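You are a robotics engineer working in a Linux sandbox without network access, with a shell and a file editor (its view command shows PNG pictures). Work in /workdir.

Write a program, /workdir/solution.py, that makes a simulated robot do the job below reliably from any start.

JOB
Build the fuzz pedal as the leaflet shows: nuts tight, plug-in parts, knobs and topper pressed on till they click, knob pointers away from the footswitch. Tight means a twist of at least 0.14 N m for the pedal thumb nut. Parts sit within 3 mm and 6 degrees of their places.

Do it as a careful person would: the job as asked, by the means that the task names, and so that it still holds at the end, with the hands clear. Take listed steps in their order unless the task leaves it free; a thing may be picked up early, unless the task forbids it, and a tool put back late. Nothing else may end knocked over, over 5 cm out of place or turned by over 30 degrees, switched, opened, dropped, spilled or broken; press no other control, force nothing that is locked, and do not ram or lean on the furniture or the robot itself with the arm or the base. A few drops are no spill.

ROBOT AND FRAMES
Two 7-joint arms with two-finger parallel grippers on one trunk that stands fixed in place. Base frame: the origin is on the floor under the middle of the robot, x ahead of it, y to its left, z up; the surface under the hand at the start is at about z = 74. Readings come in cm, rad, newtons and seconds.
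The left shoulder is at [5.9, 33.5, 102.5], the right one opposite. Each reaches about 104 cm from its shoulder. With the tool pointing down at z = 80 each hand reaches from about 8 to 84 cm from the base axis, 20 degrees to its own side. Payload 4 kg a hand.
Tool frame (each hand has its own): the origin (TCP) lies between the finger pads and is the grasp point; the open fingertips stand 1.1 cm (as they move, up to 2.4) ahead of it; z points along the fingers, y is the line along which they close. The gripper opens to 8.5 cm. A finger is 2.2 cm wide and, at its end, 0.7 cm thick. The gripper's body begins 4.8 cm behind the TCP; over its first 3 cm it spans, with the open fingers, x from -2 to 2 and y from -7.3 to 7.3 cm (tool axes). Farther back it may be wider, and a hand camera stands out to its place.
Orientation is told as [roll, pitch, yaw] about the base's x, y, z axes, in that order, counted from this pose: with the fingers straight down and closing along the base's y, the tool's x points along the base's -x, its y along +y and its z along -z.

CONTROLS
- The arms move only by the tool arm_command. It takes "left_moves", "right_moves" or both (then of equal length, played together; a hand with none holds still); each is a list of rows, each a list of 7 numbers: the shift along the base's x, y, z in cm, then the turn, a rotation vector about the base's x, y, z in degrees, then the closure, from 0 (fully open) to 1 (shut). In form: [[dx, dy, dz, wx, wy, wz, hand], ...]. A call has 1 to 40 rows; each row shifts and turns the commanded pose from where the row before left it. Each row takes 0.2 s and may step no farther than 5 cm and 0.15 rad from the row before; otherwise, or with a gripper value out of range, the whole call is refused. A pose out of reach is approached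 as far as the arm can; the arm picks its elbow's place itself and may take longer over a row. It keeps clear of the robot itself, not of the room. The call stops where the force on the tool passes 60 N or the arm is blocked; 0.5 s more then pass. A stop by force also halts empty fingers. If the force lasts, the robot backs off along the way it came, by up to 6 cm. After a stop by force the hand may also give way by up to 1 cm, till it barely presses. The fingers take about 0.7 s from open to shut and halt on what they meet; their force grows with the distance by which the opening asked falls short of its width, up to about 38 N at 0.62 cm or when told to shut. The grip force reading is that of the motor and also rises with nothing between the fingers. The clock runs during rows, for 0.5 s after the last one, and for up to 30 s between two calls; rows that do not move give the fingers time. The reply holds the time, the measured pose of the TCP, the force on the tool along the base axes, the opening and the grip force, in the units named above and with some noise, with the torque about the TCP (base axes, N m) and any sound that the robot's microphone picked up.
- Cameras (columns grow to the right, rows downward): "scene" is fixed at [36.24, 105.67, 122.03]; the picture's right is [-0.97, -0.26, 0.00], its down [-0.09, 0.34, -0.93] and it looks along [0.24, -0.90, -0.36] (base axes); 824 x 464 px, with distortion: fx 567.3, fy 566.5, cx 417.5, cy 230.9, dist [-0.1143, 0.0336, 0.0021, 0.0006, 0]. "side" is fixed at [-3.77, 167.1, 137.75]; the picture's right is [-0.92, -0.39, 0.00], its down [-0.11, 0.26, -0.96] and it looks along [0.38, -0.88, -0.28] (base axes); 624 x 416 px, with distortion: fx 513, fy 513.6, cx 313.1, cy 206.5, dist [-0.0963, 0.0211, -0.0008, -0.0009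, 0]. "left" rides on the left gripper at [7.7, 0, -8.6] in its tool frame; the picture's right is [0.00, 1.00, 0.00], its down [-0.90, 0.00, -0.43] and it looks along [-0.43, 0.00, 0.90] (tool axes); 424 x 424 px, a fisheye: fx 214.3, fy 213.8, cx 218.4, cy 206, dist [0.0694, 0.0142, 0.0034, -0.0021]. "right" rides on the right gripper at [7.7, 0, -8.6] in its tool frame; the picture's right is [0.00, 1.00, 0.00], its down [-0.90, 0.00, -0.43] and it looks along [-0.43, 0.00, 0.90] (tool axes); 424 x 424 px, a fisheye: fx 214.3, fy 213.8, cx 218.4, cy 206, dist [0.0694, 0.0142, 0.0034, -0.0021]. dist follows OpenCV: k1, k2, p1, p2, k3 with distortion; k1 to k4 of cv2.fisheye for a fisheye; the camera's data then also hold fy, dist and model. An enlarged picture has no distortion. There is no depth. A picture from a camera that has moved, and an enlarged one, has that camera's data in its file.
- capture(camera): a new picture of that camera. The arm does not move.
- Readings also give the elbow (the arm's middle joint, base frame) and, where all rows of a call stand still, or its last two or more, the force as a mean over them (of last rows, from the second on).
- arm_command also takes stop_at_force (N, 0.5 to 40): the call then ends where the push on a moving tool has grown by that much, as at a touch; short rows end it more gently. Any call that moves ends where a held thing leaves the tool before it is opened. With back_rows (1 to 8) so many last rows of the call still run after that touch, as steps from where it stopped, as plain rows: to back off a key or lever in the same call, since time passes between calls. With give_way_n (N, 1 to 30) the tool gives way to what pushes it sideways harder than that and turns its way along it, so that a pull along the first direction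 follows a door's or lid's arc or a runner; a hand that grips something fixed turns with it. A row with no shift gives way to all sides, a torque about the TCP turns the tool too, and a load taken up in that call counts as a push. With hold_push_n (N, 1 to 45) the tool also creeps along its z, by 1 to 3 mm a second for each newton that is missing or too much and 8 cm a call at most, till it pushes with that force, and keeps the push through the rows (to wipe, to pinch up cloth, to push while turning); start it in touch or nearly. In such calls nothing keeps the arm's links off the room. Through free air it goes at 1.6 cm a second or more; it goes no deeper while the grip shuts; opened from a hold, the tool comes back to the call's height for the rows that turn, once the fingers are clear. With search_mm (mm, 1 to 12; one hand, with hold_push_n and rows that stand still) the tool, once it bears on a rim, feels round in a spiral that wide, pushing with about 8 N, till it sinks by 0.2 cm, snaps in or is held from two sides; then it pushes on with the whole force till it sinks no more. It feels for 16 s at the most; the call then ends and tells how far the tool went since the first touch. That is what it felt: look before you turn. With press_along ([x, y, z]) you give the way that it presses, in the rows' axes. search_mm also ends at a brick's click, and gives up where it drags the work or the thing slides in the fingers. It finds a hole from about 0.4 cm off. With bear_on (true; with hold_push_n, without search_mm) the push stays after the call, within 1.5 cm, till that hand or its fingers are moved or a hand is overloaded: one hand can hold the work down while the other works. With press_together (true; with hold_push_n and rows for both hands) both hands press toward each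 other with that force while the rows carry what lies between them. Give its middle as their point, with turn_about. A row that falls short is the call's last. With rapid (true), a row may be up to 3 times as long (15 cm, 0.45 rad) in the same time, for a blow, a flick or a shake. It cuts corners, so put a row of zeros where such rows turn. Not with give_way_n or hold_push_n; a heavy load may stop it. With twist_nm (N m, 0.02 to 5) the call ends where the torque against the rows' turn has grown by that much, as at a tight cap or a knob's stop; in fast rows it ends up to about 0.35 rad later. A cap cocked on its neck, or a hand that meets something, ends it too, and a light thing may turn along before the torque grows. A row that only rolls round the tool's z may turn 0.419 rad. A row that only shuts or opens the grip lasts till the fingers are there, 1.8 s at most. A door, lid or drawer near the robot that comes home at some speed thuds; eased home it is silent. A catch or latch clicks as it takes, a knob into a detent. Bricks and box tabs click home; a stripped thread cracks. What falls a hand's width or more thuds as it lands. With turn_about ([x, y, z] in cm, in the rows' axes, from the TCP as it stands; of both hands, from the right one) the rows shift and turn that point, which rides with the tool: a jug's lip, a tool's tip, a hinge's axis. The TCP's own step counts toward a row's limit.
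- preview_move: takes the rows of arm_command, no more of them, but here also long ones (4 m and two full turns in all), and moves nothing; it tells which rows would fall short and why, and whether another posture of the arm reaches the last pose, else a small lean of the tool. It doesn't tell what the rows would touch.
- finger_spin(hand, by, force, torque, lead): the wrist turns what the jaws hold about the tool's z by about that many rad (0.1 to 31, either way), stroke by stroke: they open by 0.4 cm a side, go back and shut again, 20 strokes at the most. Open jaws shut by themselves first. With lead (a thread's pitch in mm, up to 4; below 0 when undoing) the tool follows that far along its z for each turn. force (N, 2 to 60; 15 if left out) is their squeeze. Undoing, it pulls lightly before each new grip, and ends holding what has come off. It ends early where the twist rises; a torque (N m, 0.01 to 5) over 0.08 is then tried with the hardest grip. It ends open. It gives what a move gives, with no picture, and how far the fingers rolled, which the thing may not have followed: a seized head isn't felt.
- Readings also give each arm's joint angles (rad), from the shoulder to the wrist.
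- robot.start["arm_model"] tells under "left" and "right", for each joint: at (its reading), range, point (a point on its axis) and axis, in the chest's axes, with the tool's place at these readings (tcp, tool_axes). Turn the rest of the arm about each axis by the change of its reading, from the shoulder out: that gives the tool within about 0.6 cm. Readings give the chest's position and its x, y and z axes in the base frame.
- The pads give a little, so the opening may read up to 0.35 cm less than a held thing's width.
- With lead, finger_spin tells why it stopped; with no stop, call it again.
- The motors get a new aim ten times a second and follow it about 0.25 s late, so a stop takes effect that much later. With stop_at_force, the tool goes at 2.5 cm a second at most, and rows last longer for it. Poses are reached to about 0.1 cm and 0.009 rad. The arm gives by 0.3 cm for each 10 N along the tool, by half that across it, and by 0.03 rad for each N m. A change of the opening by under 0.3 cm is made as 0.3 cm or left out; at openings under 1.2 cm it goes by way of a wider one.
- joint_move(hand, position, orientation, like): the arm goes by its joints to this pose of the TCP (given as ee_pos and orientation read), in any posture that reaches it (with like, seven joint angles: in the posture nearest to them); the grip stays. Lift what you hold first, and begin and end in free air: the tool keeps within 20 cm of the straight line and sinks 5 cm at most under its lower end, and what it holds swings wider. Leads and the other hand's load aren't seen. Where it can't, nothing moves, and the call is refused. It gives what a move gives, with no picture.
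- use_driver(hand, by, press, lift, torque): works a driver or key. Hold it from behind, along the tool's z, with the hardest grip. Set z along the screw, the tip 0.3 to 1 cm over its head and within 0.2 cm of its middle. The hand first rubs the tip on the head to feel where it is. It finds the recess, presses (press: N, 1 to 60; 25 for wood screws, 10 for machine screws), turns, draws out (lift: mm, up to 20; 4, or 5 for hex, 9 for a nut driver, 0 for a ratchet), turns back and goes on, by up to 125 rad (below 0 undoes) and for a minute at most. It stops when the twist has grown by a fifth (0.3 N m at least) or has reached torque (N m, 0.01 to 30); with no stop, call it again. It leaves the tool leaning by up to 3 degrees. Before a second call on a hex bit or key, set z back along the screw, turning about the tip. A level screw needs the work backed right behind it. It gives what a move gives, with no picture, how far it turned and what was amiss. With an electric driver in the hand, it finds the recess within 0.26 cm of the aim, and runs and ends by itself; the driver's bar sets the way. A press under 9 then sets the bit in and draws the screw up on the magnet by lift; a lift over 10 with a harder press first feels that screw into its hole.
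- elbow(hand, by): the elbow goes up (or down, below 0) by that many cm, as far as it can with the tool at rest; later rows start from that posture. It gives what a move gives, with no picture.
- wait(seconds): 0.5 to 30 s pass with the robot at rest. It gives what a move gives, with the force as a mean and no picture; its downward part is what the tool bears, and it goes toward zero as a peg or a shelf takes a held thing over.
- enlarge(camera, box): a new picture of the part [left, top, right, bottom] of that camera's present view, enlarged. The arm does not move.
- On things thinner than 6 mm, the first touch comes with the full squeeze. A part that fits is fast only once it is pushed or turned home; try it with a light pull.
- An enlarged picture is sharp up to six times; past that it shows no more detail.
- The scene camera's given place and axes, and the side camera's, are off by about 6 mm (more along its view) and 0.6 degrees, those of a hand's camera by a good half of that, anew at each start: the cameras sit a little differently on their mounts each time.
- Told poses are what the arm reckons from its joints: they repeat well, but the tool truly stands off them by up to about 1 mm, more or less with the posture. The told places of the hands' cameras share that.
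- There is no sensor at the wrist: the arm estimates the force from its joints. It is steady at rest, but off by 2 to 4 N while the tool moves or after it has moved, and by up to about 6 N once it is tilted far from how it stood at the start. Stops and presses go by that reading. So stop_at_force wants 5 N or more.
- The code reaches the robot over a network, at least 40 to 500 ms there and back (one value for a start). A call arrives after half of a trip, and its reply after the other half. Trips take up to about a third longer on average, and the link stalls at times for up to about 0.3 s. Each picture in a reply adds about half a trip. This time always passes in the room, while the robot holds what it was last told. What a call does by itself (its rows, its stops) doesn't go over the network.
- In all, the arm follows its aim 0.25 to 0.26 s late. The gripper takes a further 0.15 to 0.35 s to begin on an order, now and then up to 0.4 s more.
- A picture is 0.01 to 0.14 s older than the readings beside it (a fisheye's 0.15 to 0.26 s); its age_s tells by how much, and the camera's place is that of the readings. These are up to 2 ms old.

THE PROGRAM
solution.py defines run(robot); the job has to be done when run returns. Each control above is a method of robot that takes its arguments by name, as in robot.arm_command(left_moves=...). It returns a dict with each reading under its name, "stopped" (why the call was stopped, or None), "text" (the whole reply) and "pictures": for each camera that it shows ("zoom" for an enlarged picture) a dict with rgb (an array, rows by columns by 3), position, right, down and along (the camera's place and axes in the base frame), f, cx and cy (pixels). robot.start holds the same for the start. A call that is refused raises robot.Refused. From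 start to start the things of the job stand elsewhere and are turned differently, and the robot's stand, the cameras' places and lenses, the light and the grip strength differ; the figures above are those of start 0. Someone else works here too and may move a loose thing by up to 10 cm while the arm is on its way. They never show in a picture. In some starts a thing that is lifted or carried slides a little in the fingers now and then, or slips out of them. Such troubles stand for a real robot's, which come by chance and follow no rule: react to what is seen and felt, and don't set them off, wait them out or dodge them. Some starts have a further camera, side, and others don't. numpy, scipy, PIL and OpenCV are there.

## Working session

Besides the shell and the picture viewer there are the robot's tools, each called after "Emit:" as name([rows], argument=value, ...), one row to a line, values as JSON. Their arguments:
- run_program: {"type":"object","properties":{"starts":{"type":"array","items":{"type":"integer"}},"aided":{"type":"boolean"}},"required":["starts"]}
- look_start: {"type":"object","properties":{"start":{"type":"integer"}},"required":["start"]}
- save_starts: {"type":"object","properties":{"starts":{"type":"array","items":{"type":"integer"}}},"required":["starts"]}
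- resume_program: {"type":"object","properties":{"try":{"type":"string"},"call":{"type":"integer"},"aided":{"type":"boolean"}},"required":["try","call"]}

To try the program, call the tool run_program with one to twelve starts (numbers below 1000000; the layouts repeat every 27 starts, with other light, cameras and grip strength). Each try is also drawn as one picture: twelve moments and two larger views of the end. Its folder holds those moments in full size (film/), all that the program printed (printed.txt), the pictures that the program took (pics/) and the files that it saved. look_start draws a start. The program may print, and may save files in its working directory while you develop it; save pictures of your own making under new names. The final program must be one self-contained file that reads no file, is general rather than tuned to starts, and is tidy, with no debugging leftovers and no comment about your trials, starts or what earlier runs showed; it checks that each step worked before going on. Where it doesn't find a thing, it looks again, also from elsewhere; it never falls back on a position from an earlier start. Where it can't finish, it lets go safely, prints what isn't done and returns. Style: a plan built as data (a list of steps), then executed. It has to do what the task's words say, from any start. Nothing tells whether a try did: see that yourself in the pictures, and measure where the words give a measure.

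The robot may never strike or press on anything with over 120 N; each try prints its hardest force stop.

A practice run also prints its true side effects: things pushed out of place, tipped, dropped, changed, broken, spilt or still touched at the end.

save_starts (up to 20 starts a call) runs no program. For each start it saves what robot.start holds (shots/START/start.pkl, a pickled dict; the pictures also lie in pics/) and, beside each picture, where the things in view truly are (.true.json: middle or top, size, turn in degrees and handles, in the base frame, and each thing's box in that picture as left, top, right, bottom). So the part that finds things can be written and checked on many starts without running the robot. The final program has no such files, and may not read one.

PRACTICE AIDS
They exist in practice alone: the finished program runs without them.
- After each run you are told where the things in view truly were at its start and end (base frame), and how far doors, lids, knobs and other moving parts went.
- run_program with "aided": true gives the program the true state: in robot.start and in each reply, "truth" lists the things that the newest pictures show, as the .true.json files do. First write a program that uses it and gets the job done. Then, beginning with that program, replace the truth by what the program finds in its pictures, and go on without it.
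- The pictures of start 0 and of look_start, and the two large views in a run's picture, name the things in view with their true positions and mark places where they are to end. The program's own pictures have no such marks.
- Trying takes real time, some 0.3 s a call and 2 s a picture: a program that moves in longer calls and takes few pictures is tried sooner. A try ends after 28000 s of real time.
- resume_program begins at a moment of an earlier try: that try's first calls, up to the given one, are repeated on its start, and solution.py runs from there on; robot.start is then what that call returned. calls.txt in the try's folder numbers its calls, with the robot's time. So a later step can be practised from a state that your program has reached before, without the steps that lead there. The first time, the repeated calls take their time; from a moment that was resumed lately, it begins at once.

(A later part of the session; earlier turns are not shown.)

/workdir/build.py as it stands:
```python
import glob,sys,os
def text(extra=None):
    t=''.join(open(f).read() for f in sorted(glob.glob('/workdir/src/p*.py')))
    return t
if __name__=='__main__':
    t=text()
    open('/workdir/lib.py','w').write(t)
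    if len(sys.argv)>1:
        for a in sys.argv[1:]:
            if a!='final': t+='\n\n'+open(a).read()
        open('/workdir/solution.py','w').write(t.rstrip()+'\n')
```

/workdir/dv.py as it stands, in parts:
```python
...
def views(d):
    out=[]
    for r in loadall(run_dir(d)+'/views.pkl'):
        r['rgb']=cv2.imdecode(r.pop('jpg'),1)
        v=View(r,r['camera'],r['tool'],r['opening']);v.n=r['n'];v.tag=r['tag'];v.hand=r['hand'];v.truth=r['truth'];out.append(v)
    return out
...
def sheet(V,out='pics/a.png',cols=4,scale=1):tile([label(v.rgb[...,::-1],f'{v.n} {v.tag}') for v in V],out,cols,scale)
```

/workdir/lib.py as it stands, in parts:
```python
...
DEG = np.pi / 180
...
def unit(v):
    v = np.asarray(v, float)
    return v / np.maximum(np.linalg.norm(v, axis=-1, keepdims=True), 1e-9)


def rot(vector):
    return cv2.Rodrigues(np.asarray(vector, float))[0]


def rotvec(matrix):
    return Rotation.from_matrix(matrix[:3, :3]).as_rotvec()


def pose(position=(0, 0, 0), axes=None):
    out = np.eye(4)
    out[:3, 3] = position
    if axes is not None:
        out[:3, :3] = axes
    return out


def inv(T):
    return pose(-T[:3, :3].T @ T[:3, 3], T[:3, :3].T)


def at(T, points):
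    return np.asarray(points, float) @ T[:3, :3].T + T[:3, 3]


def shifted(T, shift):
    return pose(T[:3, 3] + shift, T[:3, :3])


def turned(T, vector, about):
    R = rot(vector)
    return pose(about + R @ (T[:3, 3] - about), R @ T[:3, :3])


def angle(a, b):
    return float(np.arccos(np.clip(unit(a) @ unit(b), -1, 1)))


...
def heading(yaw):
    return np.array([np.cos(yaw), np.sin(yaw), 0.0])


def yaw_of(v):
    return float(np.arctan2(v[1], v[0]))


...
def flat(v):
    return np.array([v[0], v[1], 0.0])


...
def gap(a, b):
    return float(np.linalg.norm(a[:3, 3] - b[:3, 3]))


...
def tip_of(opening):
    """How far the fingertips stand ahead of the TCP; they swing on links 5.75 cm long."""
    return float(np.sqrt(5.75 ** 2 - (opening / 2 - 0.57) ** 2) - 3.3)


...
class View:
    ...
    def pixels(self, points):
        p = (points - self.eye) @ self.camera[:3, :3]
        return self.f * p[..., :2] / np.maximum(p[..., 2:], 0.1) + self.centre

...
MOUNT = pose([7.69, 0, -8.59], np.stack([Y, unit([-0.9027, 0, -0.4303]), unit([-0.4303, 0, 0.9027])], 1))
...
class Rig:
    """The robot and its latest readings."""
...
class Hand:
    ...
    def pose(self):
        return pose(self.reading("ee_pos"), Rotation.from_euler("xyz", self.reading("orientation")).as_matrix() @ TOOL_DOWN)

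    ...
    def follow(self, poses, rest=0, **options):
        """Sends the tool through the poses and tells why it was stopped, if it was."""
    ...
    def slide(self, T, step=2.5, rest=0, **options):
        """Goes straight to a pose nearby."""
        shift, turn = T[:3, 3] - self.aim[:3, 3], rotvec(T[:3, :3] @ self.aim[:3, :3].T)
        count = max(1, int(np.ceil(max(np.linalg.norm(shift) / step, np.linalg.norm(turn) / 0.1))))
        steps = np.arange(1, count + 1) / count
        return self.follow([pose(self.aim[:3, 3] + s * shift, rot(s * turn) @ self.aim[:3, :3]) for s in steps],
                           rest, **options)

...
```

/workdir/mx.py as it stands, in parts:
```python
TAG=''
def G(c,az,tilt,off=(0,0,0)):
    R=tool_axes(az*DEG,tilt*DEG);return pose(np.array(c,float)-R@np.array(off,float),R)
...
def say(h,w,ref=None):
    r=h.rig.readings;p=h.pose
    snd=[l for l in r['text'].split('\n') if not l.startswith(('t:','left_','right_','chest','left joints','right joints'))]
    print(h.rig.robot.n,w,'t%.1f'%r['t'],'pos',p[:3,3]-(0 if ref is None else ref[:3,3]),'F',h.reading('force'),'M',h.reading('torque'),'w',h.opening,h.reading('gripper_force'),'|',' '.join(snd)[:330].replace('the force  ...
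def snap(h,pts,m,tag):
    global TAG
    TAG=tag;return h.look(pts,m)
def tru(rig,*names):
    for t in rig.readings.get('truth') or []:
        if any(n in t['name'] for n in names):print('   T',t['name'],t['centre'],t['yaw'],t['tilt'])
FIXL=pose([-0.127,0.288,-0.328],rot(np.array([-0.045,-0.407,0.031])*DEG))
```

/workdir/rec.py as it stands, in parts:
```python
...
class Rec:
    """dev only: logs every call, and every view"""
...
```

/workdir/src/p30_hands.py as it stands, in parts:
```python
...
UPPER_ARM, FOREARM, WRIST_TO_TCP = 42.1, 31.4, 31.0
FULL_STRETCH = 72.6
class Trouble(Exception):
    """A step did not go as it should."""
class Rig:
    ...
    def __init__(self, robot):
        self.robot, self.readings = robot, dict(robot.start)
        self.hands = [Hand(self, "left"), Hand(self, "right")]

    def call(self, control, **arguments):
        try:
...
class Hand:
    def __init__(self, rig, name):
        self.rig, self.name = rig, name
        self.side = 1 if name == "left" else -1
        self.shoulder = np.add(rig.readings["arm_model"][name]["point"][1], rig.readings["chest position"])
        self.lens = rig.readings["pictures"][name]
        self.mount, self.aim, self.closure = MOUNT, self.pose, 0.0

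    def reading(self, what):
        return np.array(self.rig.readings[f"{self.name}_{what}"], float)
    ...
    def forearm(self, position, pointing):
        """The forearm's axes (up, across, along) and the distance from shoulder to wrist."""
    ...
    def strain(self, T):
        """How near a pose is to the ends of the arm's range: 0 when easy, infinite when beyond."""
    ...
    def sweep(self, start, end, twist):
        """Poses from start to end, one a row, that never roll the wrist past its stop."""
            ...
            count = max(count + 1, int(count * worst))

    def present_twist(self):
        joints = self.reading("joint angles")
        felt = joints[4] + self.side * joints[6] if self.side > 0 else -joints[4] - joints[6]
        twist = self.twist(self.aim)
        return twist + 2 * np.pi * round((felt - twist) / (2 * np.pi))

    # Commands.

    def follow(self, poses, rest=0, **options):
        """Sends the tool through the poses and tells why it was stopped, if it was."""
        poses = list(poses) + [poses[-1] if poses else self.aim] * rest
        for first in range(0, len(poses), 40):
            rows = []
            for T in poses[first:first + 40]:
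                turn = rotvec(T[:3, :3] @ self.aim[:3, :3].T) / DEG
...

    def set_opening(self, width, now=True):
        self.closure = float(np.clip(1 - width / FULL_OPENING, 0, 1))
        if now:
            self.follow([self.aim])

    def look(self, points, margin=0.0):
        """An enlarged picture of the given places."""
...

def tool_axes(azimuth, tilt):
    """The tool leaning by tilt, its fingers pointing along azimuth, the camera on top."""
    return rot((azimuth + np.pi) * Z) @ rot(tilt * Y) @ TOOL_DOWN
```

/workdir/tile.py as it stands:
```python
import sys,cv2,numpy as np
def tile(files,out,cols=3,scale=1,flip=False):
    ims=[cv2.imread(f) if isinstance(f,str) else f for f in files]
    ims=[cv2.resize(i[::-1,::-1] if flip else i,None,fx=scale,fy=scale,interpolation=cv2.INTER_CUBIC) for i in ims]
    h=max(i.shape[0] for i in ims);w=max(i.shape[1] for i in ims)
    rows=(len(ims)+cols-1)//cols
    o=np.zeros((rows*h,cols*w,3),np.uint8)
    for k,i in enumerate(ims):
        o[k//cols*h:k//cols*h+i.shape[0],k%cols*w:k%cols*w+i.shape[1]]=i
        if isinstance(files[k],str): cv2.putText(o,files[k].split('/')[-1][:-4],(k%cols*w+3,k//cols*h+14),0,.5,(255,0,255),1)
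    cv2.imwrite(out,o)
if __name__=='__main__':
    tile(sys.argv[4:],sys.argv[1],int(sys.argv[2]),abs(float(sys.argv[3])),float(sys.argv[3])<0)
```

Emit:
run_program(starts=[0], aided=true)

```text
start 0: the program ran to its end; ended at 24 s after 24 calls; force stops 0; side effects: fz pcb is still touched; picture: runs/013_start0/film.png
truly, at the start (base frame, cm): pedal base middle [72.5, -2.5, 78.3], turned -90.0 degrees; board spacer middle [66.3, 46.9, 74.6], turned -177.0 degrees; board spacer middle [53.7, 34.3, 75.7], turned -49.0 degrees; board spacer middle [55.1, 27.9, 75.7], turned 88.0 degrees; board spacer middle [51.0, 14.1, 74.6], turned -90.0 degrees; fuzz circuit board middle [74.0, 14.5, 78.3], turned -90.0 degrees; block battery middle [59.7, -29.0, 75.9], turned -149.0 degrees; pedal wall frame middle [73.5, -20.0, 77.1], turned -90.0 degrees; pedal face plate middle [74.0, 30.5, 77.3], turned -90.0 degrees; germanium transistor middle [52.9, 7.0, 75.6], turned 87.0 degrees; germanium transistor middle [52.1, -11.1, 74.5], turned 64.0 degrees; clipping module middle [55.2, -6.5, 75.7], turned 18.0 degrees; pedal thumb nut middle [61.2, 8.9, 75.7], turned 140.0 degrees; pedal thumb nut middle [60.0, -15.0, 75.7], turned -41.0 degrees; pedal thumb nut middle [57.8, -0.7, 75.7], turned 170.0 degrees; pedal thumb nut middle [53.4, -1.9, 75.7], turned 151.0 degrees
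truly, at the end (base frame, cm): pedal base middle [72.5, -2.5, 78.3], turned -90.0 degrees; board spacer middle [66.3, 46.9, 74.6], turned -177.0 degrees; board spacer middle [53.7, 34.3, 75.7], turned -49.0 degrees; board spacer middle [55.1, 27.9, 75.7], turned 88.0 degrees; board spacer middle [51.0, 14.1, 74.6], turned -90.0 degrees; fuzz circuit board middle [72.5, -2.4, 81.6], turned -90.0 degrees; block battery middle [59.7, -29.0, 75.9], turned -149.0 degrees; pedal wall frame middle [73.5, -20.0, 77.1], turned -90.0 degrees; pedal face plate middle [74.0, 30.5, 77.3], turned -90.0 degrees; germanium transistor middle [52.9, 7.0, 75.6], turned 87.0 degrees; germanium transistor middle [52.1, -11.1, 74.5], turned 64.0 degrees; clipping module middle [55.2, -6.5, 75.7], turned 18.0 degrees; pedal thumb nut middle [61.2, 8.9, 75.7], turned 140.0 degrees; pedal thumb nut middle [60.0, -15.0, 75.7], turned -41.0 degrees; pedal thumb nut middle [57.8, -0.7, 75.7], turned 170.0 degrees; pedal thumb nut middle [53.4, -1.9, 75.7], turned 151.0 degrees
4 down t10.2 pos [0.017 0.12  0.038] F [0.4 2.1 2.4] M [-0.46  0.14 -0.17] w 3.25 0.0 | 
5 shut t11.4 pos [0.007 0.11  0.058] F [0.9 1.4 2. ] M [-0.42  0.1  -0.27] w 1.79 37.8 | 
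   T fuzz circuit board [74.0, 14.6, 78.4] -90.0 0
6 lifted t13.2 pos [-0.003 -0.02   3.048] F [0.2 0.  0.9] M [ 0.    0.07 -0.06] w 1.79 38.0 | 
   T fuzz circuit board [74.0, 14.5, 81.3] -90.0 0
10 over t16.9 pos [-0.013 -0.02   0.408] F [0.7 0.8 1. ] M [-0.27  0.18 -0.07] w 1.79 37.8 | 
   T pedal base [72.5, -2.5, 78.3] -90.0 0
   T fuzz circuit board [72.5, -2.5, 84.0] -90.0 0
15 touch t19.9 pos [-0.003 -0.03  -0.662] F [0.9 0.9 0.5] M [-0.19  0.27 -0.14] w 1.79 37.7 | 
   T pedal base [72.5, -2.5, 78.3] -90.0 0
   T fuzz circuit board [72.5, -2.5, 83.0] -90.0 0
20 touch t23.8 pos [-0.003 -0.02  -2.102] F [0.4 1.  1.7] M [-0.35  0.07 -0.13] w 1.79 38.3 | 
   T pedal base [72.5, -2.5, 78.3] -90.0 0
   T fuzz circuit board [72.5, -2.4, 81.6] -90.0 0
```

```bash
cd /workdir; python3 -c "
from dv import *
sheet(views(13),cols=5,scale=.7)"
```

```text
(no output)
```

View /workdir/pics/a.png

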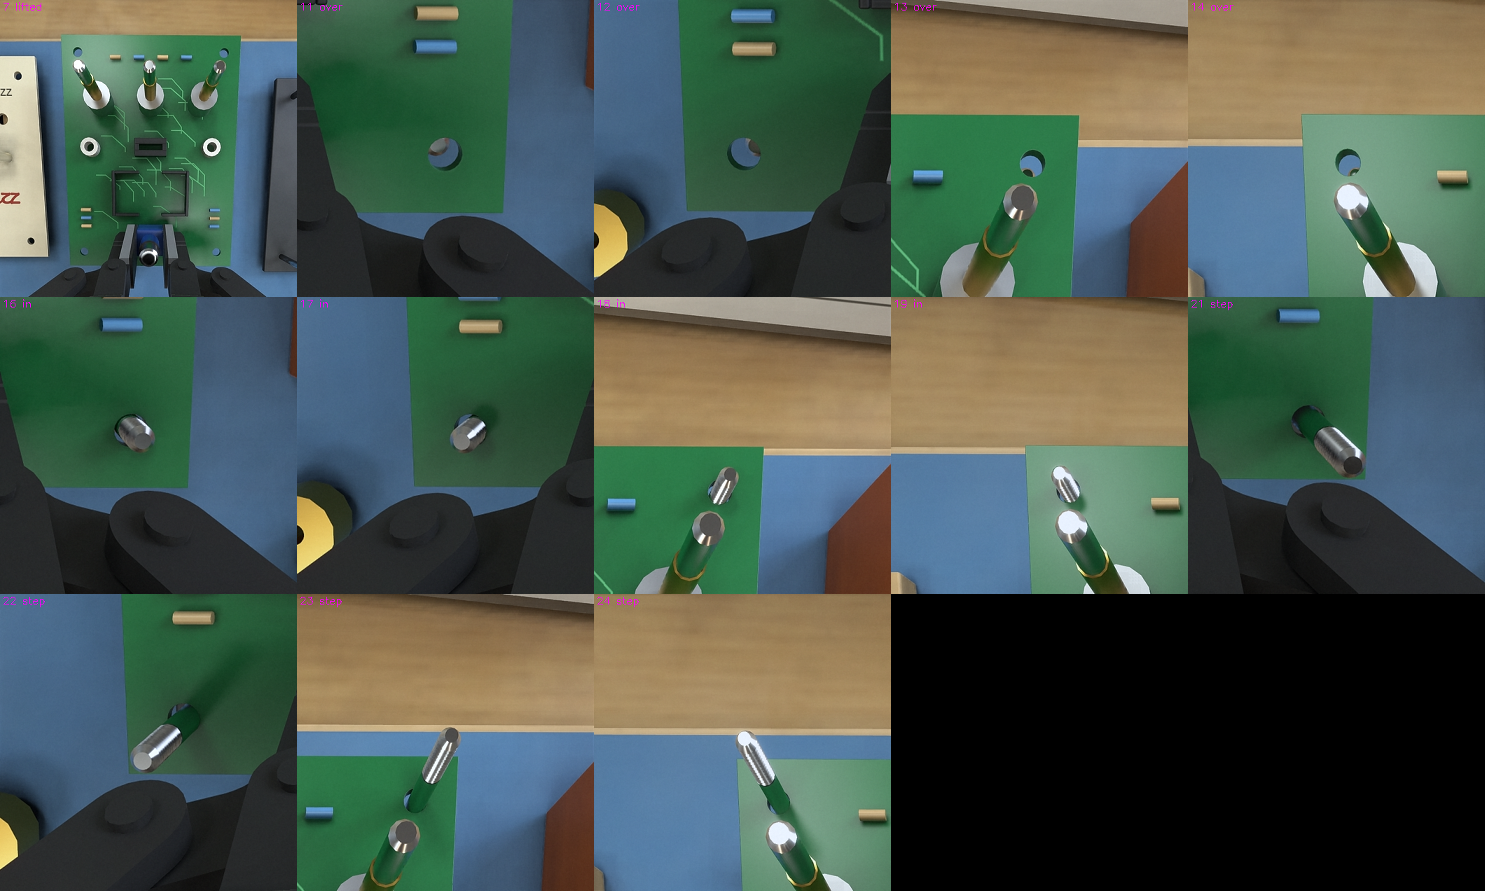

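```bash
cd /workdir; cat > m5.py <<'E'
def run(robot):
    rig=Rig(Rec(robot));L,R=rig.hands;L.mount=FIXL@MOUNT;L.closure=1.
    off=(0,0,1.95)
    P=G([66.7,-2.5,81.4+.16+.93],0,20,off)
    def T_():snap(L,[72.5,-2.5,81],9,'x');tru(rig,'circuit','base')
    for d,yaw in(([0,.1],0),([.1,0],0),([-.1,-.1],0),([0,.2],0),([0,0],.6),([0,0],1)):
        Q=turned(shifted(P,[*d,0]),yaw*DEG*Z,np.array([66.7,-2.5,0]))
        L.slide(shifted(Q,[0,0,.4]),rest=2);say(L,f'over {d} {yaw}',P)
        L.slide(shifted(Q,[0,0,-1.8]),.15,stop_at_force=5);say(L,'touch',P);T_()
        L.slide(shifted(L.aim,(P[2,3]+.4-L.aim[2,3])*Z),.5)
E
python3 build.py rec.py mx.py m5.py
```

```text
(no output)
```

Emit:
resume_program(try="013_start0", call=10, aided=true)

```text
start 0: the program ran to its end; ended at 46 s after 24 calls; force stops 0; side effects: fz pcb is still touched; picture: runs/014_start0/film.png
truly, at the start (base frame, cm): pedal base middle [72.5, -2.5, 78.3], turned -90.0 degrees; board spacer middle [66.3, 46.9, 74.6], turned -177.0 degrees; board spacer middle [53.7, 34.3, 75.7], turned -49.0 degrees; board spacer middle [55.1, 27.9, 75.7], turned 88.0 degrees; board spacer middle [51.0, 14.1, 74.6], turned -90.0 degrees; fuzz circuit board middle [74.0, 14.5, 78.3], turned -90.0 degrees; block battery middle [59.7, -29.0, 75.9], turned -149.0 degrees; pedal wall frame middle [73.5, -20.0, 77.1], turned -90.0 degrees; pedal face plate middle [74.0, 30.5, 77.3], turned -90.0 degrees; germanium transistor middle [52.9, 7.0, 75.6], turned 87.0 degrees; germanium transistor middle [52.1, -11.1, 74.5], turned 64.0 degrees; clipping module middle [55.2, -6.5, 75.7], turned 18.0 degrees; pedal thumb nut middle [61.2, 8.9, 75.7], turned 140.0 degrees; pedal thumb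 nut middle [60.0, -15.0, 75.7], turned -41.0 degrees; pedal thumb nut middle [57.8, -0.7, 75.7], turned 170.0 degrees; pedal thumb nut middle [53.4, -1.9, 75.7], turned 151.0 degrees
truly, at the end (base frame, cm): pedal base middle [72.5, -2.5, 78.3], turned -90.0 degrees; board spacer middle [66.3, 46.9, 74.6], turned -177.0 degrees; board spacer middle [53.7, 34.3, 75.7], turned -49.0 degrees; board spacer middle [55.1, 27.9, 75.7], turned 88.0 degrees; board spacer middle [51.0, 14.1, 74.6], turned -90.0 degrees; fuzz circuit board middle [72.5, -2.3, 84.0], turned -89.0 degrees; block battery middle [59.7, -29.0, 75.9], turned -149.0 degrees; pedal wall frame middle [73.5, -20.0, 77.1], turned -90.0 degrees; pedal face plate middle [74.0, 30.5, 77.3], turned -90.0 degrees; germanium transistor middle [52.9, 7.0, 75.6], turned 87.0 degrees; germanium transistor middle [52.1, -11.1, 74.5], turned 64.0 degrees; clipping module middle [55.2, -6.5, 75.7], turned 18.0 degrees; pedal thumb nut middle [61.2, 8.9, 75.7], turned 140.0 degrees; pedal thumb nut middle [60.0, -15.0, 75.7], turned -41.0 degrees; pedal thumb nut middle [57.8, -0.7, 75.7], turned 170.0 degrees; pedal thumb nut middle [53.4, -1.9, 75.7], turned 151.0 degrees
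1 over [0, 0.1] 0 t18.1 pos [-0.013  0.05   0.398] F [1.4 0.8 1.1] M [-0.2   0.44  0.01] w 1.79 38.5 | 
2 touch t21.3 pos [-0.013  0.03  -1.012] F [-0.5  0.8  2.6] M [-0.41  0.08 -0.15] w 1.79 37.6 | stopped in row 13 (left hand): FORCE
   T pedal base [72.5, -2.5, 78.3] -90.0 0
   T fuzz circuit board [72.5, -2.5, 82.7] -91.0 0
5 over [0.1, 0] 0 t23.7 pos [0.077 0.08  0.378] F [0.9 1.2 0.6] M [-0.26  0.08 -0.14] w 1.79 38.0 | 
6 touch t26.7 pos [ 0.047 -0.01  -0.992] F [0.9 0.7 1.7] M [-0.18  0.23 -0.08] w 1.79 37.4 | stopped in row 12 (left hand): FORCE
   T pedal base [72.5, -2.5, 78.3] -90.0 0
   T fuzz circuit board [72.6, -2.4, 82.7] -90.0 0
9 over [-0.1, -0.1] 0 t29.1 pos [-0.043 -0.06   0.338] F [0.5 0.  0.3] M [-0.13  0.05 -0.24] w 1.79 37.5 | 
10 touch t32.7 pos [-0.053 -0.07  -1.962] F [0.4 0.5 1.3] M [-0.3  0.2  0. ] w 1.79 37.9 | 
   T pedal base [72.5, -2.5, 78.3] -90.0 0
   T fuzz circuit board [72.5, -2.5, 81.7] -90.0 0
13 over [0, 0.2] 0 t35.5 pos [-0.043  0.22   0.468] F [ 0.1 -0.1  1.8] M [-0.16  0.09 -0.15] w 1.79 37.9 | 
14 touch t37.3 pos [0.037 0.17  0.078] F [ 0.3 -0.4  3.2] M [-0.09  0.09  0.  ] w 1.79 37.8 | stopped in row 6 (left hand): FORCE
   T pedal base [72.5, -2.5, 78.3] -90.0 0
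   T fuzz circuit board [72.6, -2.3, 83.7] -90.0 0
17 over [0, 0] 0.6 t39.3 pos [-0.063  0.03   0.368] F [ 0.8 -0.6  1.8] M [-0.03  0.24  0.02] w 1.79 38.2 | 
18 touch t41.2 pos [-0.053  0.03   0.018] F [0.4 0.1 3. ] M [-0.11 -0.06 -0.05] w 1.79 37.6 | stopped in row 7 (left hand): FORCE
   T pedal base [72.5, -2.5, 78.3] -90.0 0
   T fuzz circuit board [72.5, -2.4, 83.8] -89.0 0
21 over [0, 0] 1 t43.2 pos [ 0.047 -0.01   0.318] F [1.  0.6 1.7] M [-0.25  0.3  -0.07] w 1.79 38.1 | 
22 touch t45.0 pos [ 0.017 -0.01   0.078] F [1.5 0.4 3.5] M [-0.23  0.22  0.05] w 1.79 37.2 | stopped in row 6 (left hand): FORCE
   T pedal base [72.5, -2.5, 78.3] -90.0 0
   T fuzz circuit board [72.6, -2.3, 83.8] -89.0 0
```

```bash
cd /workdir
cat >> mx.py <<'E'
def wiggle(h,about,r=.1,yaw=.4,n=24,push=6,**k):
    b=h.aim;P=[]
    for i in range(1,n+1):
        e=min(1,i/3,(n-i)/3)
        P.append(shifted(turned(b,e*yaw*DEG*np.sin(i*.53)*Z,np.array(about,float)),e*r*np.array([np.sin(i*1.31),np.sin(i*.83),0])))
    return h.follow(P,hold_push_n=push,press_along=[0,0,-1],**k)
E
cat > m5.py <<'E'
def run(robot):
    rig=Rig(Rec(robot));L,R=rig.hands;L.mount=FIXL@MOUNT;L.closure=1.
    off=(0,0,1.95)
    P=G([66.7,-2.5,81.4+.16+.93],0,20,off)
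    def T_():snap(L,[72.5,-2.5,81],9,'x');tru(rig,'circuit','base')
    for d,yaw in(([0,.1],0),([.1,0],0),([0,.15],0),([0,-.07],.6),([-.1,0],-.6),([.07,.07],.3)):
        Q=turned(shifted(P,[*d,0]),yaw*DEG*Z,np.array([66.7,-2.5,0]))
        L.slide(shifted(Q,[0,0,.4]),rest=2);say(L,f'over {d} {yaw}',P)
        for k in range(3):
            wiggle(L,[72.5,-2.5,0],n=16);say(L,'wiggle',P)
            if L.pose[2,3]<P[2,3]-1.5:break
        T_()
        L.slide(shifted(L.aim,(P[2,3]+.4-L.aim[2,3])*Z),.5)
E
python3 build.py rec.py mx.py m5.py
```

```text
(no output)
```

Emit:
resume_program(try="013_start0", call=10, aided=true)

```text
start 0: the program ran to its end; ended at 86 s after 32 calls; force stops 0; side effects: fz pcb is still touched; picture: runs/015_start0/film.png
truly, at the start (base frame, cm): pedal base middle [72.5, -2.5, 78.3], turned -90.0 degrees; board spacer middle [66.3, 46.9, 74.6], turned -177.0 degrees; board spacer middle [53.7, 34.3, 75.7], turned -49.0 degrees; board spacer middle [55.1, 27.9, 75.7], turned 88.0 degrees; board spacer middle [51.0, 14.1, 74.6], turned -90.0 degrees; fuzz circuit board middle [74.0, 14.5, 78.3], turned -90.0 degrees; block battery middle [59.7, -29.0, 75.9], turned -149.0 degrees; pedal wall frame middle [73.5, -20.0, 77.1], turned -90.0 degrees; pedal face plate middle [74.0, 30.5, 77.3], turned -90.0 degrees; germanium transistor middle [52.9, 7.0, 75.6], turned 87.0 degrees; germanium transistor middle [52.1, -11.1, 74.5], turned 64.0 degrees; clipping module middle [55.2, -6.5, 75.7], turned 18.0 degrees; pedal thumb nut middle [61.2, 8.9, 75.7], turned 140.0 degrees; pedal thumb nut middle [60.0, -15.0, 75.7], turned -41.0 degrees; pedal thumb nut middle [57.8, -0.7, 75.7], turned 170.0 degrees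; pedal thumb nut middle [53.4, -1.9, 75.7], turned 151.0 degrees
truly, at the end (base frame, cm): pedal base middle [72.5, -2.4, 78.3], turned -90.0 degrees; board spacer middle [66.3, 46.9, 74.6], turned -177.0 degrees; board spacer middle [53.7, 34.3, 75.7], turned -49.0 degrees; board spacer middle [55.1, 27.9, 75.7], turned 88.0 degrees; board spacer middle [51.0, 14.1, 74.6], turned -90.0 degrees; fuzz circuit board middle [72.6, -2.3, 84.1], turned -90.0 degrees; block battery middle [59.7, -29.0, 75.9], turned -149.0 degrees; pedal wall frame middle [73.5, -20.0, 77.1], turned -90.0 degrees; pedal face plate middle [74.0, 30.5, 77.3], turned -90.0 degrees; germanium transistor middle [52.9, 7.0, 75.6], turned 87.0 degrees; germanium transistor middle [52.1, -11.1, 74.5], turned 64.0 degrees; clipping module middle [55.2, -6.5, 75.7], turned 18.0 degrees; pedal thumb nut middle [61.2, 8.9, 75.7], turned 140.0 degrees; pedal thumb nut middle [60.0, -15.0, 75.7], turned -41.0 degrees; pedal thumb nut middle [57.8, -0.7, 75.7], turned 170.0 degrees; pedal thumb nut middle [53.4, -1.9, 75.7], turned 151.0 degrees
44  0.01] w 1.79 38.5 | 
2 wiggle t21.8 pos [-0.003  0.04  -1.012] F [-0.4  1.2  6.3] M [-0.35  0.31 -0.05] w 1.79 37.6 | 
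3 wiggle t25.6 pos [-0.033  0.05  -1.012] F [-0.9 -0.7  4.4] M [-0.06  0.09 -0.06] w 1.79 37.7 | 
4 wiggle t29.3 pos [-0.013  0.04  -1.892] F [ 0.2 -0.9  1.7] M [-0.08  0.2  -0.07] w 1.79 38.0 | 
   T pedal base [72.5, -2.5, 78.3] -90.0 0
   T fuzz circuit board [72.5, -2.4, 81.8] -90.0 0
7 over [0.1, 0] 0 t32.1 pos [0.067 0.    0.418] F [-0.3  0.1  1.5] M [-0.15  0.06 -0.18] w 1.79 37.6 | 
8 wiggle t35.9 pos [ 0.057  0.07  -0.912] F [-2.1  0.2  2.7] M [-0.11  0.25 -0.14] w 1.79 37.5 | 
9 wiggle t39.7 pos [ 0.027  0.    -1.512] F [-2.6  0.3  3.5] M [-0.2   0.38 -0.15] w 1.79 37.9 | 
   T pedal base [72.5, -2.5, 78.3] -90.0 0
   T fuzz circuit board [72.6, -2.5, 82.1] -90.0 0
12 over [0, 0.15] 0 t42.3 pos [0.047 0.15  0.358] F [0.2 0.1 0.6] M [-0.14  0.    0.02] w 1.79 38.3 | 
13 wiggle t46.0 pos [ 0.047  0.13  -0.982] F [ 0.9 -2.9  2. ] M [-0.14  0.12  0.02] w 1.79 37.4 | 
14 wiggle t49.8 pos [ 0.027  0.11  -1.032] F [-0.1 -3.3  5. ] M [0.06 0.05 0.18] w 1.79 38.2 | 
15 wiggle t53.5 pos [ 0.007  0.05  -1.162] F [-2.1 -2.4  5. ] M [-0.03 -0.36 -0.03] w 1.79 37.8 | 
   T pedal base [72.5, -2.5, 78.3] -90.0 0
   T fuzz circuit board [72.5, -2.4, 82.6] -90.0 1
18 over [0, -0.07] 0.6 t56.1 pos [-0.013  0.05   0.338] F [-0.4  0.5  1.7] M [-0.26  0.    0.06] w 1.79 37.7 | 
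19 wiggle t59.9 pos [ 0.007  0.01  -0.722] F [-0.5  0.9  3. ] M [-0.09 -0.15 -0.07] w 1.79 38.2 | 
20 wiggle t63.6 pos [-0.023  0.05  -1.812] F [-0.5 -0.4  0.5] M [-0.02 -0.01 -0.1 ] w 1.79 37.9 | 
   T pedal base [72.5, -2.4, 78.3] -90.0 0
   T fuzz circuit board [72.5, -2.4, 81.8] -90.0 1
23 over [-0.1, 0] -0.6 t66.4 pos [-0.103 -0.02   0.538] F [-0.7  0.4  1. ] M [-0.1  -0.11 -0.11] w 1.79 37.5 | 
24 wiggle t70.2 pos [-0.073 -0.03  -0.882] F [0. 2. 1.] M [-0.33  0.01 -0.01] w 1.79 37.6 | 
25 wiggle t74.0 pos [-0.103  0.02  -2.582] F [-0.1  2.1  0.4] M [-0.28 -0.03 -0.07] w 1.79 37.9 | 
   T pedal base [72.5, -2.4, 78.3] -90.0 0
   T fuzz circuit board [72.4, -2.5, 81.2] -90.0 0
28 over [0.07, 0.07] 0.3 t77.0 pos [0.087 0.02  0.358] F [0.8 1.9 0.7] M [-0.22  0.11 -0.07] w 1.79 37.6 | 
29 wiggle t80.7 pos [ 0.047  0.1   -0.912] F [-0.1  1.4  0.9] M [-0.36  0.26 -0.18] w 1.79 37.9 | 
30 wiggle t84.5 pos [ 0.007  0.02  -1.882] F [-2.4  1.4  1.5] M [-0.43  0.16 -0.06] w 1.79 38.0 | 
   T pedal base [72.5, -2.4, 78.3] -90.0 0
   T fuzz circuit board [72.5, -2.4, 81.8] -90.0 1
```

```bash
cd /workdir; head -14 runs/015_start0/printed.txt | cut -c1-250
```

```text
1 over [0, 0.1] 0 t18.1 pos [-0.013  0.05   0.398] F [1.4 0.8 1.1] M [-0.2   0.44  0.01] w 1.79 38.5 | 
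2 wiggle t21.8 pos [-0.003  0.04  -1.012] F [-0.4  1.2  6.3] M [-0.35  0.31 -0.05] w 1.79 37.6 | 
3 wiggle t25.6 pos [-0.033  0.05  -1.012] F [-0.9 -0.7  4.4] M [-0.06  0.09 -0.06] w 1.79 37.7 | 
4 wiggle t29.3 pos [-0.013  0.04  -1.892] F [ 0.2 -0.9  1.7] M [-0.08  0.2  -0.07] w 1.79 38.0 | 
   T pedal base [72.5, -2.5, 78.3] -90.0 0
   T fuzz circuit board [72.5, -2.4, 81.8] -90.0 0
7 over [0.1, 0] 0 t32.1 pos [0.067 0.    0.418] F [-0.3  0.1  1.5] M [-0.15  0.06 -0.18] w 1.79 37.6 | 
8 wiggle t35.9 pos [ 0.057  0.07  -0.912] F [-2.1  0.2  2.7] M [-0.11  0.25 -0.14] w 1.79 37.5 | 
9 wiggle t39.7 pos [ 0.027  0.    -1.512] F [-2.6  0.3  3.5] M [-0.2   0.38 -0.15] w 1.79 37.9 | 
   T pedal base [72.5, -2.5, 78.3] -90.0 0
   T fuzz circuit board [72.6, -2.5, 82.1] -90.0 0
12 over [0, 0.15] 0 t42.3 pos [0.047 0.15  0.358] F [0.2 0.1 0.6] M [-0.14  0.    0.02] w 1.79 38.3 | 
13 wiggle t46.0 pos [ 0.047  0.13  -0.982] F [ 0.9 -2.9  2. ] M [-0.14  0.12  0.02] w 1.79 37.4 | 
14 wiggle t49.8 pos [ 0.027  0.11  -1.032] F [-0.1 -3.3  5. ] M [0.06 0.05 0.18] w 1.79 38.2 | 
```

```bash
cd /workdir
python3 - <<'E'
s=open('/workdir/src/p30_hands.py').read()
a=s.index("    # Commands.");b=s.index("    def set_opening")
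s=s[:a]+'''    def overhead(self, T):
        """The pose at carrying height above T, drawn in toward the shoulder if the arm is too short."""
        T = shifted(T, max(0.0, self.rig.carry_level - T[2, 3]) * Z)
        while self.forearm(T[:3, 3], T[:3, 2])[1] > FULL_STRETCH:
            T = shifted(T, 0.3 * unit(flat(self.shoulder + WRIST_TO_TCP * T[:3, 2] - T[:3, 3])))
        return T

    # Commands.

    def follow(self, poses, rest=0, **options):
        """Sends the tool through the poses and tells why it was stopped, if it was."""
        poses = list(poses) + [poses[-1] if poses else self.aim] * rest
        for first in range(0, len(poses), 40):
            rows, start = [], self.aim
            for before, T in zip([start] + poses[first:], poses[first:first + 40]):
                turn = rotvec(T[:3, :3] @ before[:3, :3].T) / DEG
                rows.append([*map(float, T[:3, 3] - before[:3, 3]), *map(float, turn), self.closure])
            reply = self.rig.call("arm_command", **{f"{self.name}_moves": rows}, **options)
            self.aim, stopped = T, reply["stopped"]
            if stopped and "row's line" in stopped or not stopped and "hold_push_n" in options:
                way = unit(options.get("press_along", T[:3, 3] - start[:3, 3]))
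                self.aim = shifted(T, way * (way @ (self.pose[:3, 3] - T[:3, 3])))
            elif stopped:
                self.aim = self.pose
            if gap(self.aim, self.pose) > 1.5 or np.linalg.norm(rotvec(inv(self.aim) @ self.pose)) > 0.1:
                self.aim = self.pose
            if stopped:
                return stopped
        return None

    def slide(self, T, step=2.5, rest=0, **options):
        """Goes straight to a pose nearby."""
        return self.follow(straight(self.aim, T, step), rest, **options)

    def travel(self, T, rest=2):
        """Goes up to carrying height, across and down to a pose, with the other hand out of the way."""
        for other in self.rig.hands:
            if other is not self and gap(other.aim, other.home) > 1:
                other.go_over(other.home)
        self.go_over(T, rest)

    def go_over(self, T, rest=0):
        start, end = self.overhead(self.aim), self.overhead(T)
        poses = self.sweep(start, end, self.present_twist())
        if gap(self.aim, start) > 0.1:
            poses = straight(self.aim, start, 3.5) + [start] + poses
        if gap(end, T) > 0.1:
            poses = poses + [end] + straight(end, T, 3)
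        stopped = self.follow(poses, rest)
        if stopped:
            raise Trouble(f"the {self.name} hand was stopped on its way: {stopped}")

    def viewpoint(self, target, eye):
        """A tool pose that has the camera at eye, or as near it as the arm gets, and shows the target."""
        azimuth = yaw_of(eye - self.shoulder)
        for back in np.arange(0, 40, 1.5):
            place = eye - back * heading(azimuth)
            for tilt in np.array([15, 20, 25, 30, 35, 40]) * DEG:
                axes = tool_axes(azimuth, tilt)
                T = pose(place - axes @ self.mount[:3, 3], axes)
                if self.strain(T) < 0.7 and angle(target - place, T[:3, 2]) < 46 * DEG:
                    return T
        raise Trouble(f"the {self.name} hand cannot look at {np.round(target, 1)}")

'''+s[b:]
s=s.replace('''        self.mount, self.aim, self.closure = MOUNT, self.pose, 0.0
''','''        self.mount, self.aim, self.closure = MOUNT, self.pose, 0.0
        self.home = pose(self.shoulder + [40, 12 * self.side, -2], tool_axes(0, 10 * DEG))
''').replace('''        self.hands = [Hand(self, "left"), Hand(self, "right")]
''','''        self.hands = [Hand(self, "left"), Hand(self, "right")]
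        self.carry_level = 88.0
''')
s=s.replace('''def tool_axes(''','''def straight(start, end, step):
    shift, turn = end[:3, 3] - start[:3, 3], rotvec(end[:3, :3] @ start[:3, :3].T)
    count = max(1, int(np.ceil(max(np.linalg.norm(shift) / step, np.linalg.norm(turn) / 0.1))))
    return [pose(start[:3, 3] + s * shift, rot(s * turn) @ start[:3, :3]) for s in np.arange(1, count + 1) / count]


def tool_axes(''')
open('/workdir/src/p30_hands.py','w').write(s)
E
cat > d1.py <<'E'
def run(robot):
    global TAG
    rig=Rig(Rec(robot));L,R=rig.hands
    truth={}
    def note():
        for t in rig.readings.get('truth') or []:truth[(t['name'],tuple(t['centre']))]=t
    for h in(R,L):
        h.go_over(h.home,1)
        for w in(5.0,1.8,8.53):
            h.set_opening(w);h.follow([],2)
            t=tip_of(h.opening);TAG='finger'
            h.look(at(h.pose,[[x,y*(h.opening/2+1),z] for x in(-1.1,1.1) for y in(-1,1) for z in(t,t-3.8)]),.5)
    def tiles(h,st):
        global TAG
        for x,y in st:
            c=np.array([x,y,75.]);h.travel(h.viewpoint(c,c+[-2,0,32]));TAG='survey'
            h.look([c+[a,b,0] for a in(-12.5,12.5) for b in(-12.5,12.5)]);note()
    def closeups(h):
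        global TAG
        th=[t for t in truth.values() if max(t['size'])<6 and (t['centre'][1]>0)==(h is L)]
        th.sort(key=lambda t:abs(t['centre'][1]))
        for t in th:
            c=np.array(t['centre'])+[np.random.uniform(-.4,.4),np.random.uniform(-.4,.4),0];c[2]=75.5
            A=rot(yaw_of(c-h.shoulder)*Z)
            for o in([-3,7,21],[-3,-7,21],[6,0,21]):
                h.travel(h.viewpoint(c,c+A@o));TAG='close %s|%s'%(t['name'],t['centre']);h.look(c,2.5)
    def board(h):
        global TAG
        c=[np.array(t['centre']) for t in truth.values() if ('circuit' if h is L else 'base') in t['name']][0];c[2]=76.2
        az=yaw_of(c-h.shoulder)
        for da,tilt,o in((0,20,0),(0,45,-6),(70,35,-4),(-70,35,-4),(0,25,-12),(40,20,3),(-40,20,3)):
            axes=tool_axes(az+da*DEG,tilt*DEG)
            for back in range(0,30,2):
                eye=c+o*heading(az+da*DEG)-back*heading(az)+24*Z
                T=pose(eye-axes@h.mount[:3,3],axes)
                if h.strain(T)<1:break
            else:continue
            h.travel(T,3);TAG='cal';h.look([c+[a,b,0] for a in(-8.5,8.5) for b in(-6.5,6.5)],.3)
    tiles(L,[(59,42),(80,42),(80,21),(59,21),(59,0),(80,0)])
    L.travel(L.viewpoint(np.array([95,0,85.]),np.array([70,5,105.])));TAG='leaflet';L.look([[90,-30,75],[90,30,75],[100,0,100]])
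    tiles(R,[(59,-42),(80,-42),(80,-21),(59,-21)])
    if CAL:board(R)
    closeups(R);closeups(L)
    if CAL:board(L)
    _pickle.dump(list(truth.values()),open('truth.pkl','wb'))
    print(len(truth),'things; real',_time.time()-rig.robot.t0)
CAL=True
E
python3 build.py rec.py d1.py
```

```text
(no output)
```

Emit:
run_program(starts=[0,2,10,20], aided=true)

```text
start 0: the program ran to its end; ended at 190 s after 144 calls; force stops 0; side effects: none; picture: runs/016_start0/film.png
truly, at the start (base frame, cm): pedal base middle [72.5, -2.5, 78.3], turned -90.0 degrees; board spacer middle [66.3, 46.9, 74.6], turned -177.0 degrees; board spacer middle [53.7, 34.3, 75.7], turned -49.0 degrees; board spacer middle [55.1, 27.9, 75.7], turned 88.0 degrees; board spacer middle [51.0, 14.1, 74.6], turned -90.0 degrees; fuzz circuit board middle [74.0, 14.5, 78.3], turned -90.0 degrees; block battery middle [59.7, -29.0, 75.9], turned -149.0 degrees; pedal wall frame middle [73.5, -20.0, 77.1], turned -90.0 degrees; pedal face plate middle [74.0, 30.5, 77.3], turned -90.0 degrees; germanium transistor middle [52.9, 7.0, 75.6], turned 87.0 degrees; germanium transistor middle [52.1, -11.1, 74.5], turned 64.0 degrees; clipping module middle [55.2, -6.5, 75.7], turned 18.0 degrees; pedal thumb nut middle [61.2, 8.9, 75.7], turned 140.0 degrees; pedal thumb nut middle [60.0, -15.0, 75.7], turned -41.0 degrees; pedal thumb nut middle [57.8, -0.7, 75.7], turned 170.0 degrees; pedal thumb nut middle [53.4, -1.9, 75.7], turned 151.0 degrees
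truly, at the end (base frame, cm): pedal base middle [72.5, -2.5, 78.3], turned -90.0 degrees; board spacer middle [66.3, 46.9, 74.6], turned -177.0 degrees; board spacer middle [53.7, 34.3, 75.7], turned -49.0 degrees; board spacer middle [55.1, 27.9, 75.7], turned 88.0 degrees; board spacer middle [51.0, 14.1, 74.6], turned -90.0 degrees; fuzz circuit board middle [74.0, 14.5, 78.3], turned -90.0 degrees; block battery middle [59.7, -29.0, 75.9], turned -149.0 degrees; pedal wall frame middle [73.5, -20.0, 77.1], turned -90.0 degrees; pedal face plate middle [74.0, 30.5, 77.3], turned -90.0 degrees; germanium transistor middle [52.9, 7.0, 75.6], turned 87.0 degrees; germanium transistor middle [52.1, -11.1, 74.5], turned 64.0 degrees; clipping module middle [55.2, -6.5, 75.7], turned 18.0 degrees; pedal thumb nut middle [61.2, 8.9, 75.7], turned 140.0 degrees; pedal thumb nut middle [60.0, -15.0, 75.7], turned -41.0 degrees; pedal thumb nut middle [57.8, -0.7, 75.7], turned 170.0 degrees; pedal thumb nut middle [53.4, -1.9, 75.7], turned 151.0 degrees
16 things; real 258.2510178089142

start 2: the program ran to its end; ended at 221 s after 144 calls; force stops 0; side effects: none; picture: runs/016_start2/film.png
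truly, at the start (base frame, cm): pedal base middle [72.5, -2.5, 78.3], turned -90.0 degrees; board spacer middle [62.5, 30.3, 75.7], turned -176.0 degrees; board spacer middle [74.5, 41.9, 74.6], turned 172.0 degrees; board spacer middle [57.5, 24.9, 75.7], turned -90.0 degrees; board spacer middle [61.6, 0.0, 75.7], turned -127.0 degrees; fuzz circuit board middle [74.0, 14.5, 78.3], turned -90.0 degrees; block battery middle [52.5, -27.0, 75.8], turned -135.0 degrees; pedal wall frame middle [74.4, -27.3, 77.1], turned 91.0 degrees; pedal face plate middle [74.0, 30.5, 77.3], turned -90.0 degrees; germanium transistor middle [60.8, 15.8, 75.6], turned 20.0 degrees; germanium transistor middle [59.0, 11.7, 75.6], turned 111.0 degrees; clipping module middle [56.3, -7.0, 75.7], turned -179.0 degrees; pedal thumb nut middle [59.5, 7.8, 75.7], turned 85.0 degrees; pedal thumb nut middle [65.2, -13.4, 75.7], turned 112.0 degrees; pedal thumb nut middle [55.9, 20.5, 75.7], turned -157.0 degrees; pedal thumb nut middle [62.0, 21.0, 75.7], turned 127.0 degrees
truly, at the end (base frame, cm): pedal base middle [72.5, -2.5, 78.3], turned -90.0 degrees; board spacer middle [62.5, 30.3, 75.7], turned -176.0 degrees; board spacer middle [74.5, 41.9, 74.6], turned 172.0 degrees; board spacer middle [57.5, 24.9, 75.7], turned -90.0 degrees; board spacer middle [61.6, 0.0, 75.7], turned -127.0 degrees; fuzz circuit board middle [74.0, 14.5, 78.3], turned -90.0 degrees; block battery middle [52.5, -27.0, 75.8], turned -135.0 degrees; pedal wall frame middle [74.4, -27.3, 77.1], turned 91.0 degrees; pedal face plate middle [74.0, 30.5, 77.3], turned -90.0 degrees; germanium transistor middle [60.8, 15.8, 75.6], turned 20.0 degrees; germanium transistor middle [59.0, 11.7, 75.6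], turned 111.0 degrees; clipping module middle [56.3, -7.0, 75.7], turned -179.0 degrees; pedal thumb nut middle [59.5, 7.8, 75.7], turned 85.0 degrees; pedal thumb nut middle [65.2, -13.4, 75.7], turned 112.0 degrees; pedal thumb nut middle [55.9, 20.5, 75.7], turned -157.0 degrees; pedal thumb nut middle [62.0, 21.0, 75.7], turned 127.0 degrees
16 things; real 293.1884250640869

start 10: the program ran to its end; ended at 208 s after 144 calls; force stops 0; side effects: none; picture: runs/016_start10/film.png
truly, at the start (base frame, cm): pedal base middle [72.5, -7.5, 78.3], turned -90.0 degrees; board spacer middle [57.2, 41.1, 74.6], turned 12.0 degrees; board spacer middle [54.1, 30.1, 75.7], turned -146.0 degrees; board spacer middle [53.6, 21.8, 75.7], turned -30.0 degrees; board spacer middle [61.2, -1.4, 75.7], turned -18.0 degrees; fuzz circuit board middle [74.0, 9.5, 78.3], turned -90.0 degrees; block battery middle [53.2, -22.9, 75.9], turned 75.0 degrees; pedal wall frame middle [76.3, -26.2, 77.1], turned 100.0 degrees; pedal face plate middle [74.0, 25.5, 77.3], turned -90.0 degrees; germanium transistor middle [61.2, -14.3, 75.6], turned 4.0 degrees; germanium transistor middle [60.7, -18.6, 75.6], turned 106.0 degrees; clipping module middle [52.2, -7.7, 75.3], turned -126.0 degrees; pedal thumb nut middle [62.2, 7.0, 75.7], turned -154.0 degrees; pedal thumb nut middle [56.7, 7.5, 75.7], turned -61.0 degrees; pedal thumb nut middle [57.8, 16.5, 75.7], turned 47.0 degrees; pedal thumb nut middle [54.3, -29.0, 75.7], turned 50.0 degrees
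truly, at the end (base frame, cm): pedal base middle [72.5, -7.5, 78.3], turned -90.0 degrees; board spacer middle [57.2, 41.1, 74.6], turned 12.0 degrees; board spacer middle [54.1, 30.1, 75.7], turned -146.0 degrees; board spacer middle [53.6, 21.8, 75.7], turned -30.0 degrees; board spacer middle [61.2, -1.4, 75.7], turned -18.0 degrees; fuzz circuit board middle [74.0, 9.5, 78.3], turned -90.0 degrees; block battery middle [53.2, -22.9, 75.9], turned 75.0 degrees; pedal wall frame middle [76.3, -26.2, 77.1], turned 100.0 degrees; pedal face plate middle [74.0, 25.5, 77.3], turned -90.0 degrees; germanium transistor middle [61.2, -14.3, 75.6], turned 4.0 degrees; germanium transistor middle [60.7, -18.6, 75.6], turned 106.0 degrees; clipping module middle [52.2, -7.7, 75.3], turned -126.0 degrees; pedal thumb nut middle [62.2, 7.0, 75.7], turned -154.0 degrees; pedal thumb nut middle [56.7, 7.5, 75.7], turned -61.0 degrees; pedal thumb nut middle [57.8, 16.5, 75.7], turned 47.0 degrees; pedal thumb nut middle [54.3, -29.0, 75.7], turned 50.0 degrees
16 things; real 279.40953946113586

start 20: the program ran to its end; ended at 207 s after 144 calls; force stops 0; side effects: none; picture: runs/016_start20/film.png
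truly, at the start (base frame, cm): pedal base middle [69.2, -9.0, 78.3], turned 96.0 degrees; board spacer middle [60.1, 26.7, 75.7], turned -57.0 degrees; board spacer middle [67.0, 41.4, 74.6], turned -39.0 degrees; board spacer middle [51.4, 30.5, 74.6], turned -86.0 degrees; board spacer middle [60.3, 11.2, 75.7], turned -6.0 degrees; fuzz circuit board middle [74.0, 9.5, 78.3], turned -90.0 degrees; block battery middle [61.0, -23.8, 75.9], turned 0.0 degrees; pedal wall frame middle [73.5, -25.0, 77.1], turned -90.0 degrees; pedal face plate middle [74.0, 25.5, 77.3], turned -90.0 degrees; germanium transistor middle [63.8, 15.2, 75.6], turned -45.0 degrees; germanium transistor middle [52.3, -29.8, 74.8], turned 177.0 degrees; clipping module middle [54.1, -34.5, 75.7], turned 179.0 degrees; pedal thumb nut middle [52.1, -11.9, 74.8], turned 12.0 degrees; pedal thumb nut middle [62.7, 7.3, 75.7], turned -20.0 degrees; pedal thumb nut middle [53.3, -17.9, 75.7], turned 129.0 degrees; pedal thumb nut middle [53.4, 3.2, 75.7], turned -72.0 degrees
truly, at the end (base frame, cm): pedal base middle [69.2, -9.0, 78.3], turned 96.0 degrees; board spacer middle [60.1, 26.7, 75.7], turned -57.0 degrees; board spacer middle [67.0, 41.4, 74.6], turned -39.0 degrees; board spacer middle [51.4, 30.5, 74.6], turned -86.0 degrees; board spacer middle [60.3, 11.2, 75.7], turned -6.0 degrees; fuzz circuit board middle [74.0, 9.5, 78.3], turned -90.0 degrees; block battery middle [61.0, -23.8, 75.9], turned 0.0 degrees; pedal wall frame middle [73.5, -25.0, 77.1], turned -90.0 degrees; pedal face plate middle [74.0, 25.5, 77.3], turned -90.0 degrees; germanium transistor middle [63.8, 15.2, 75.6], turned -45.0 degrees; germanium transistor middle [52.3, -29.8, 74.8], turned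 177.0 degrees; clipping module middle [54.1, -34.5, 75.7], turned 179.0 degrees; pedal thumb nut middle [52.1, -11.9, 74.8], turned 12.0 degrees; pedal thumb nut middle [62.7, 7.3, 75.7], turned -20.0 degrees; pedal thumb nut middle [53.3, -17.9, 75.7], turned 129.0 degrees; pedal thumb nut middle [53.4, 3.2, 75.7], turned -72.0 degrees
16 things; real 276.1721453666687
```

```bash
cd /workdir; ls runs | tail -5
```

```text
015_start0
016_start0
016_start10
016_start2
016_start20
```

```bash
cd /workdir
cat > t9.py <<'E'
from dv import *
import sys
def mosaic(V,cell=.065,z=75.1):
    xs=np.arange(96,44,-cell);ys=np.arange(56,-56,-cell)
    P=np.stack([*np.meshgrid(xs,ys,indexing='ij'),np.full((len(xs),len(ys)),z)],-1)
    out=np.zeros(P.shape,np.uint8);best=np.full(P.shape[:2],1e9)
    for v in V:
        uv=v.pixels(P);ok=((uv>0)&(uv<423)).all(-1);d=np.where(ok,np.linalg.norm(P[...,:2]-v.eye[:2]-[2,0],axis=-1),1e10)
        im=cv2.remap(v.rgb,uv.astype(np.float32),None,cv2.INTER_LINEAR);m=d<best;out[m]=im[m];best[m]=d[m]
    return out[...,::-1]
if __name__=='__main__':
    cv2.imwrite('pics/a.png',np.vstack([mosaic([v for v in views(f'runs/{r}') if v.tag=='survey']) for r in sys.argv[1:]]))
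E
python3 t9.py 016_start0 016_start20
```

```text
(no output)
```

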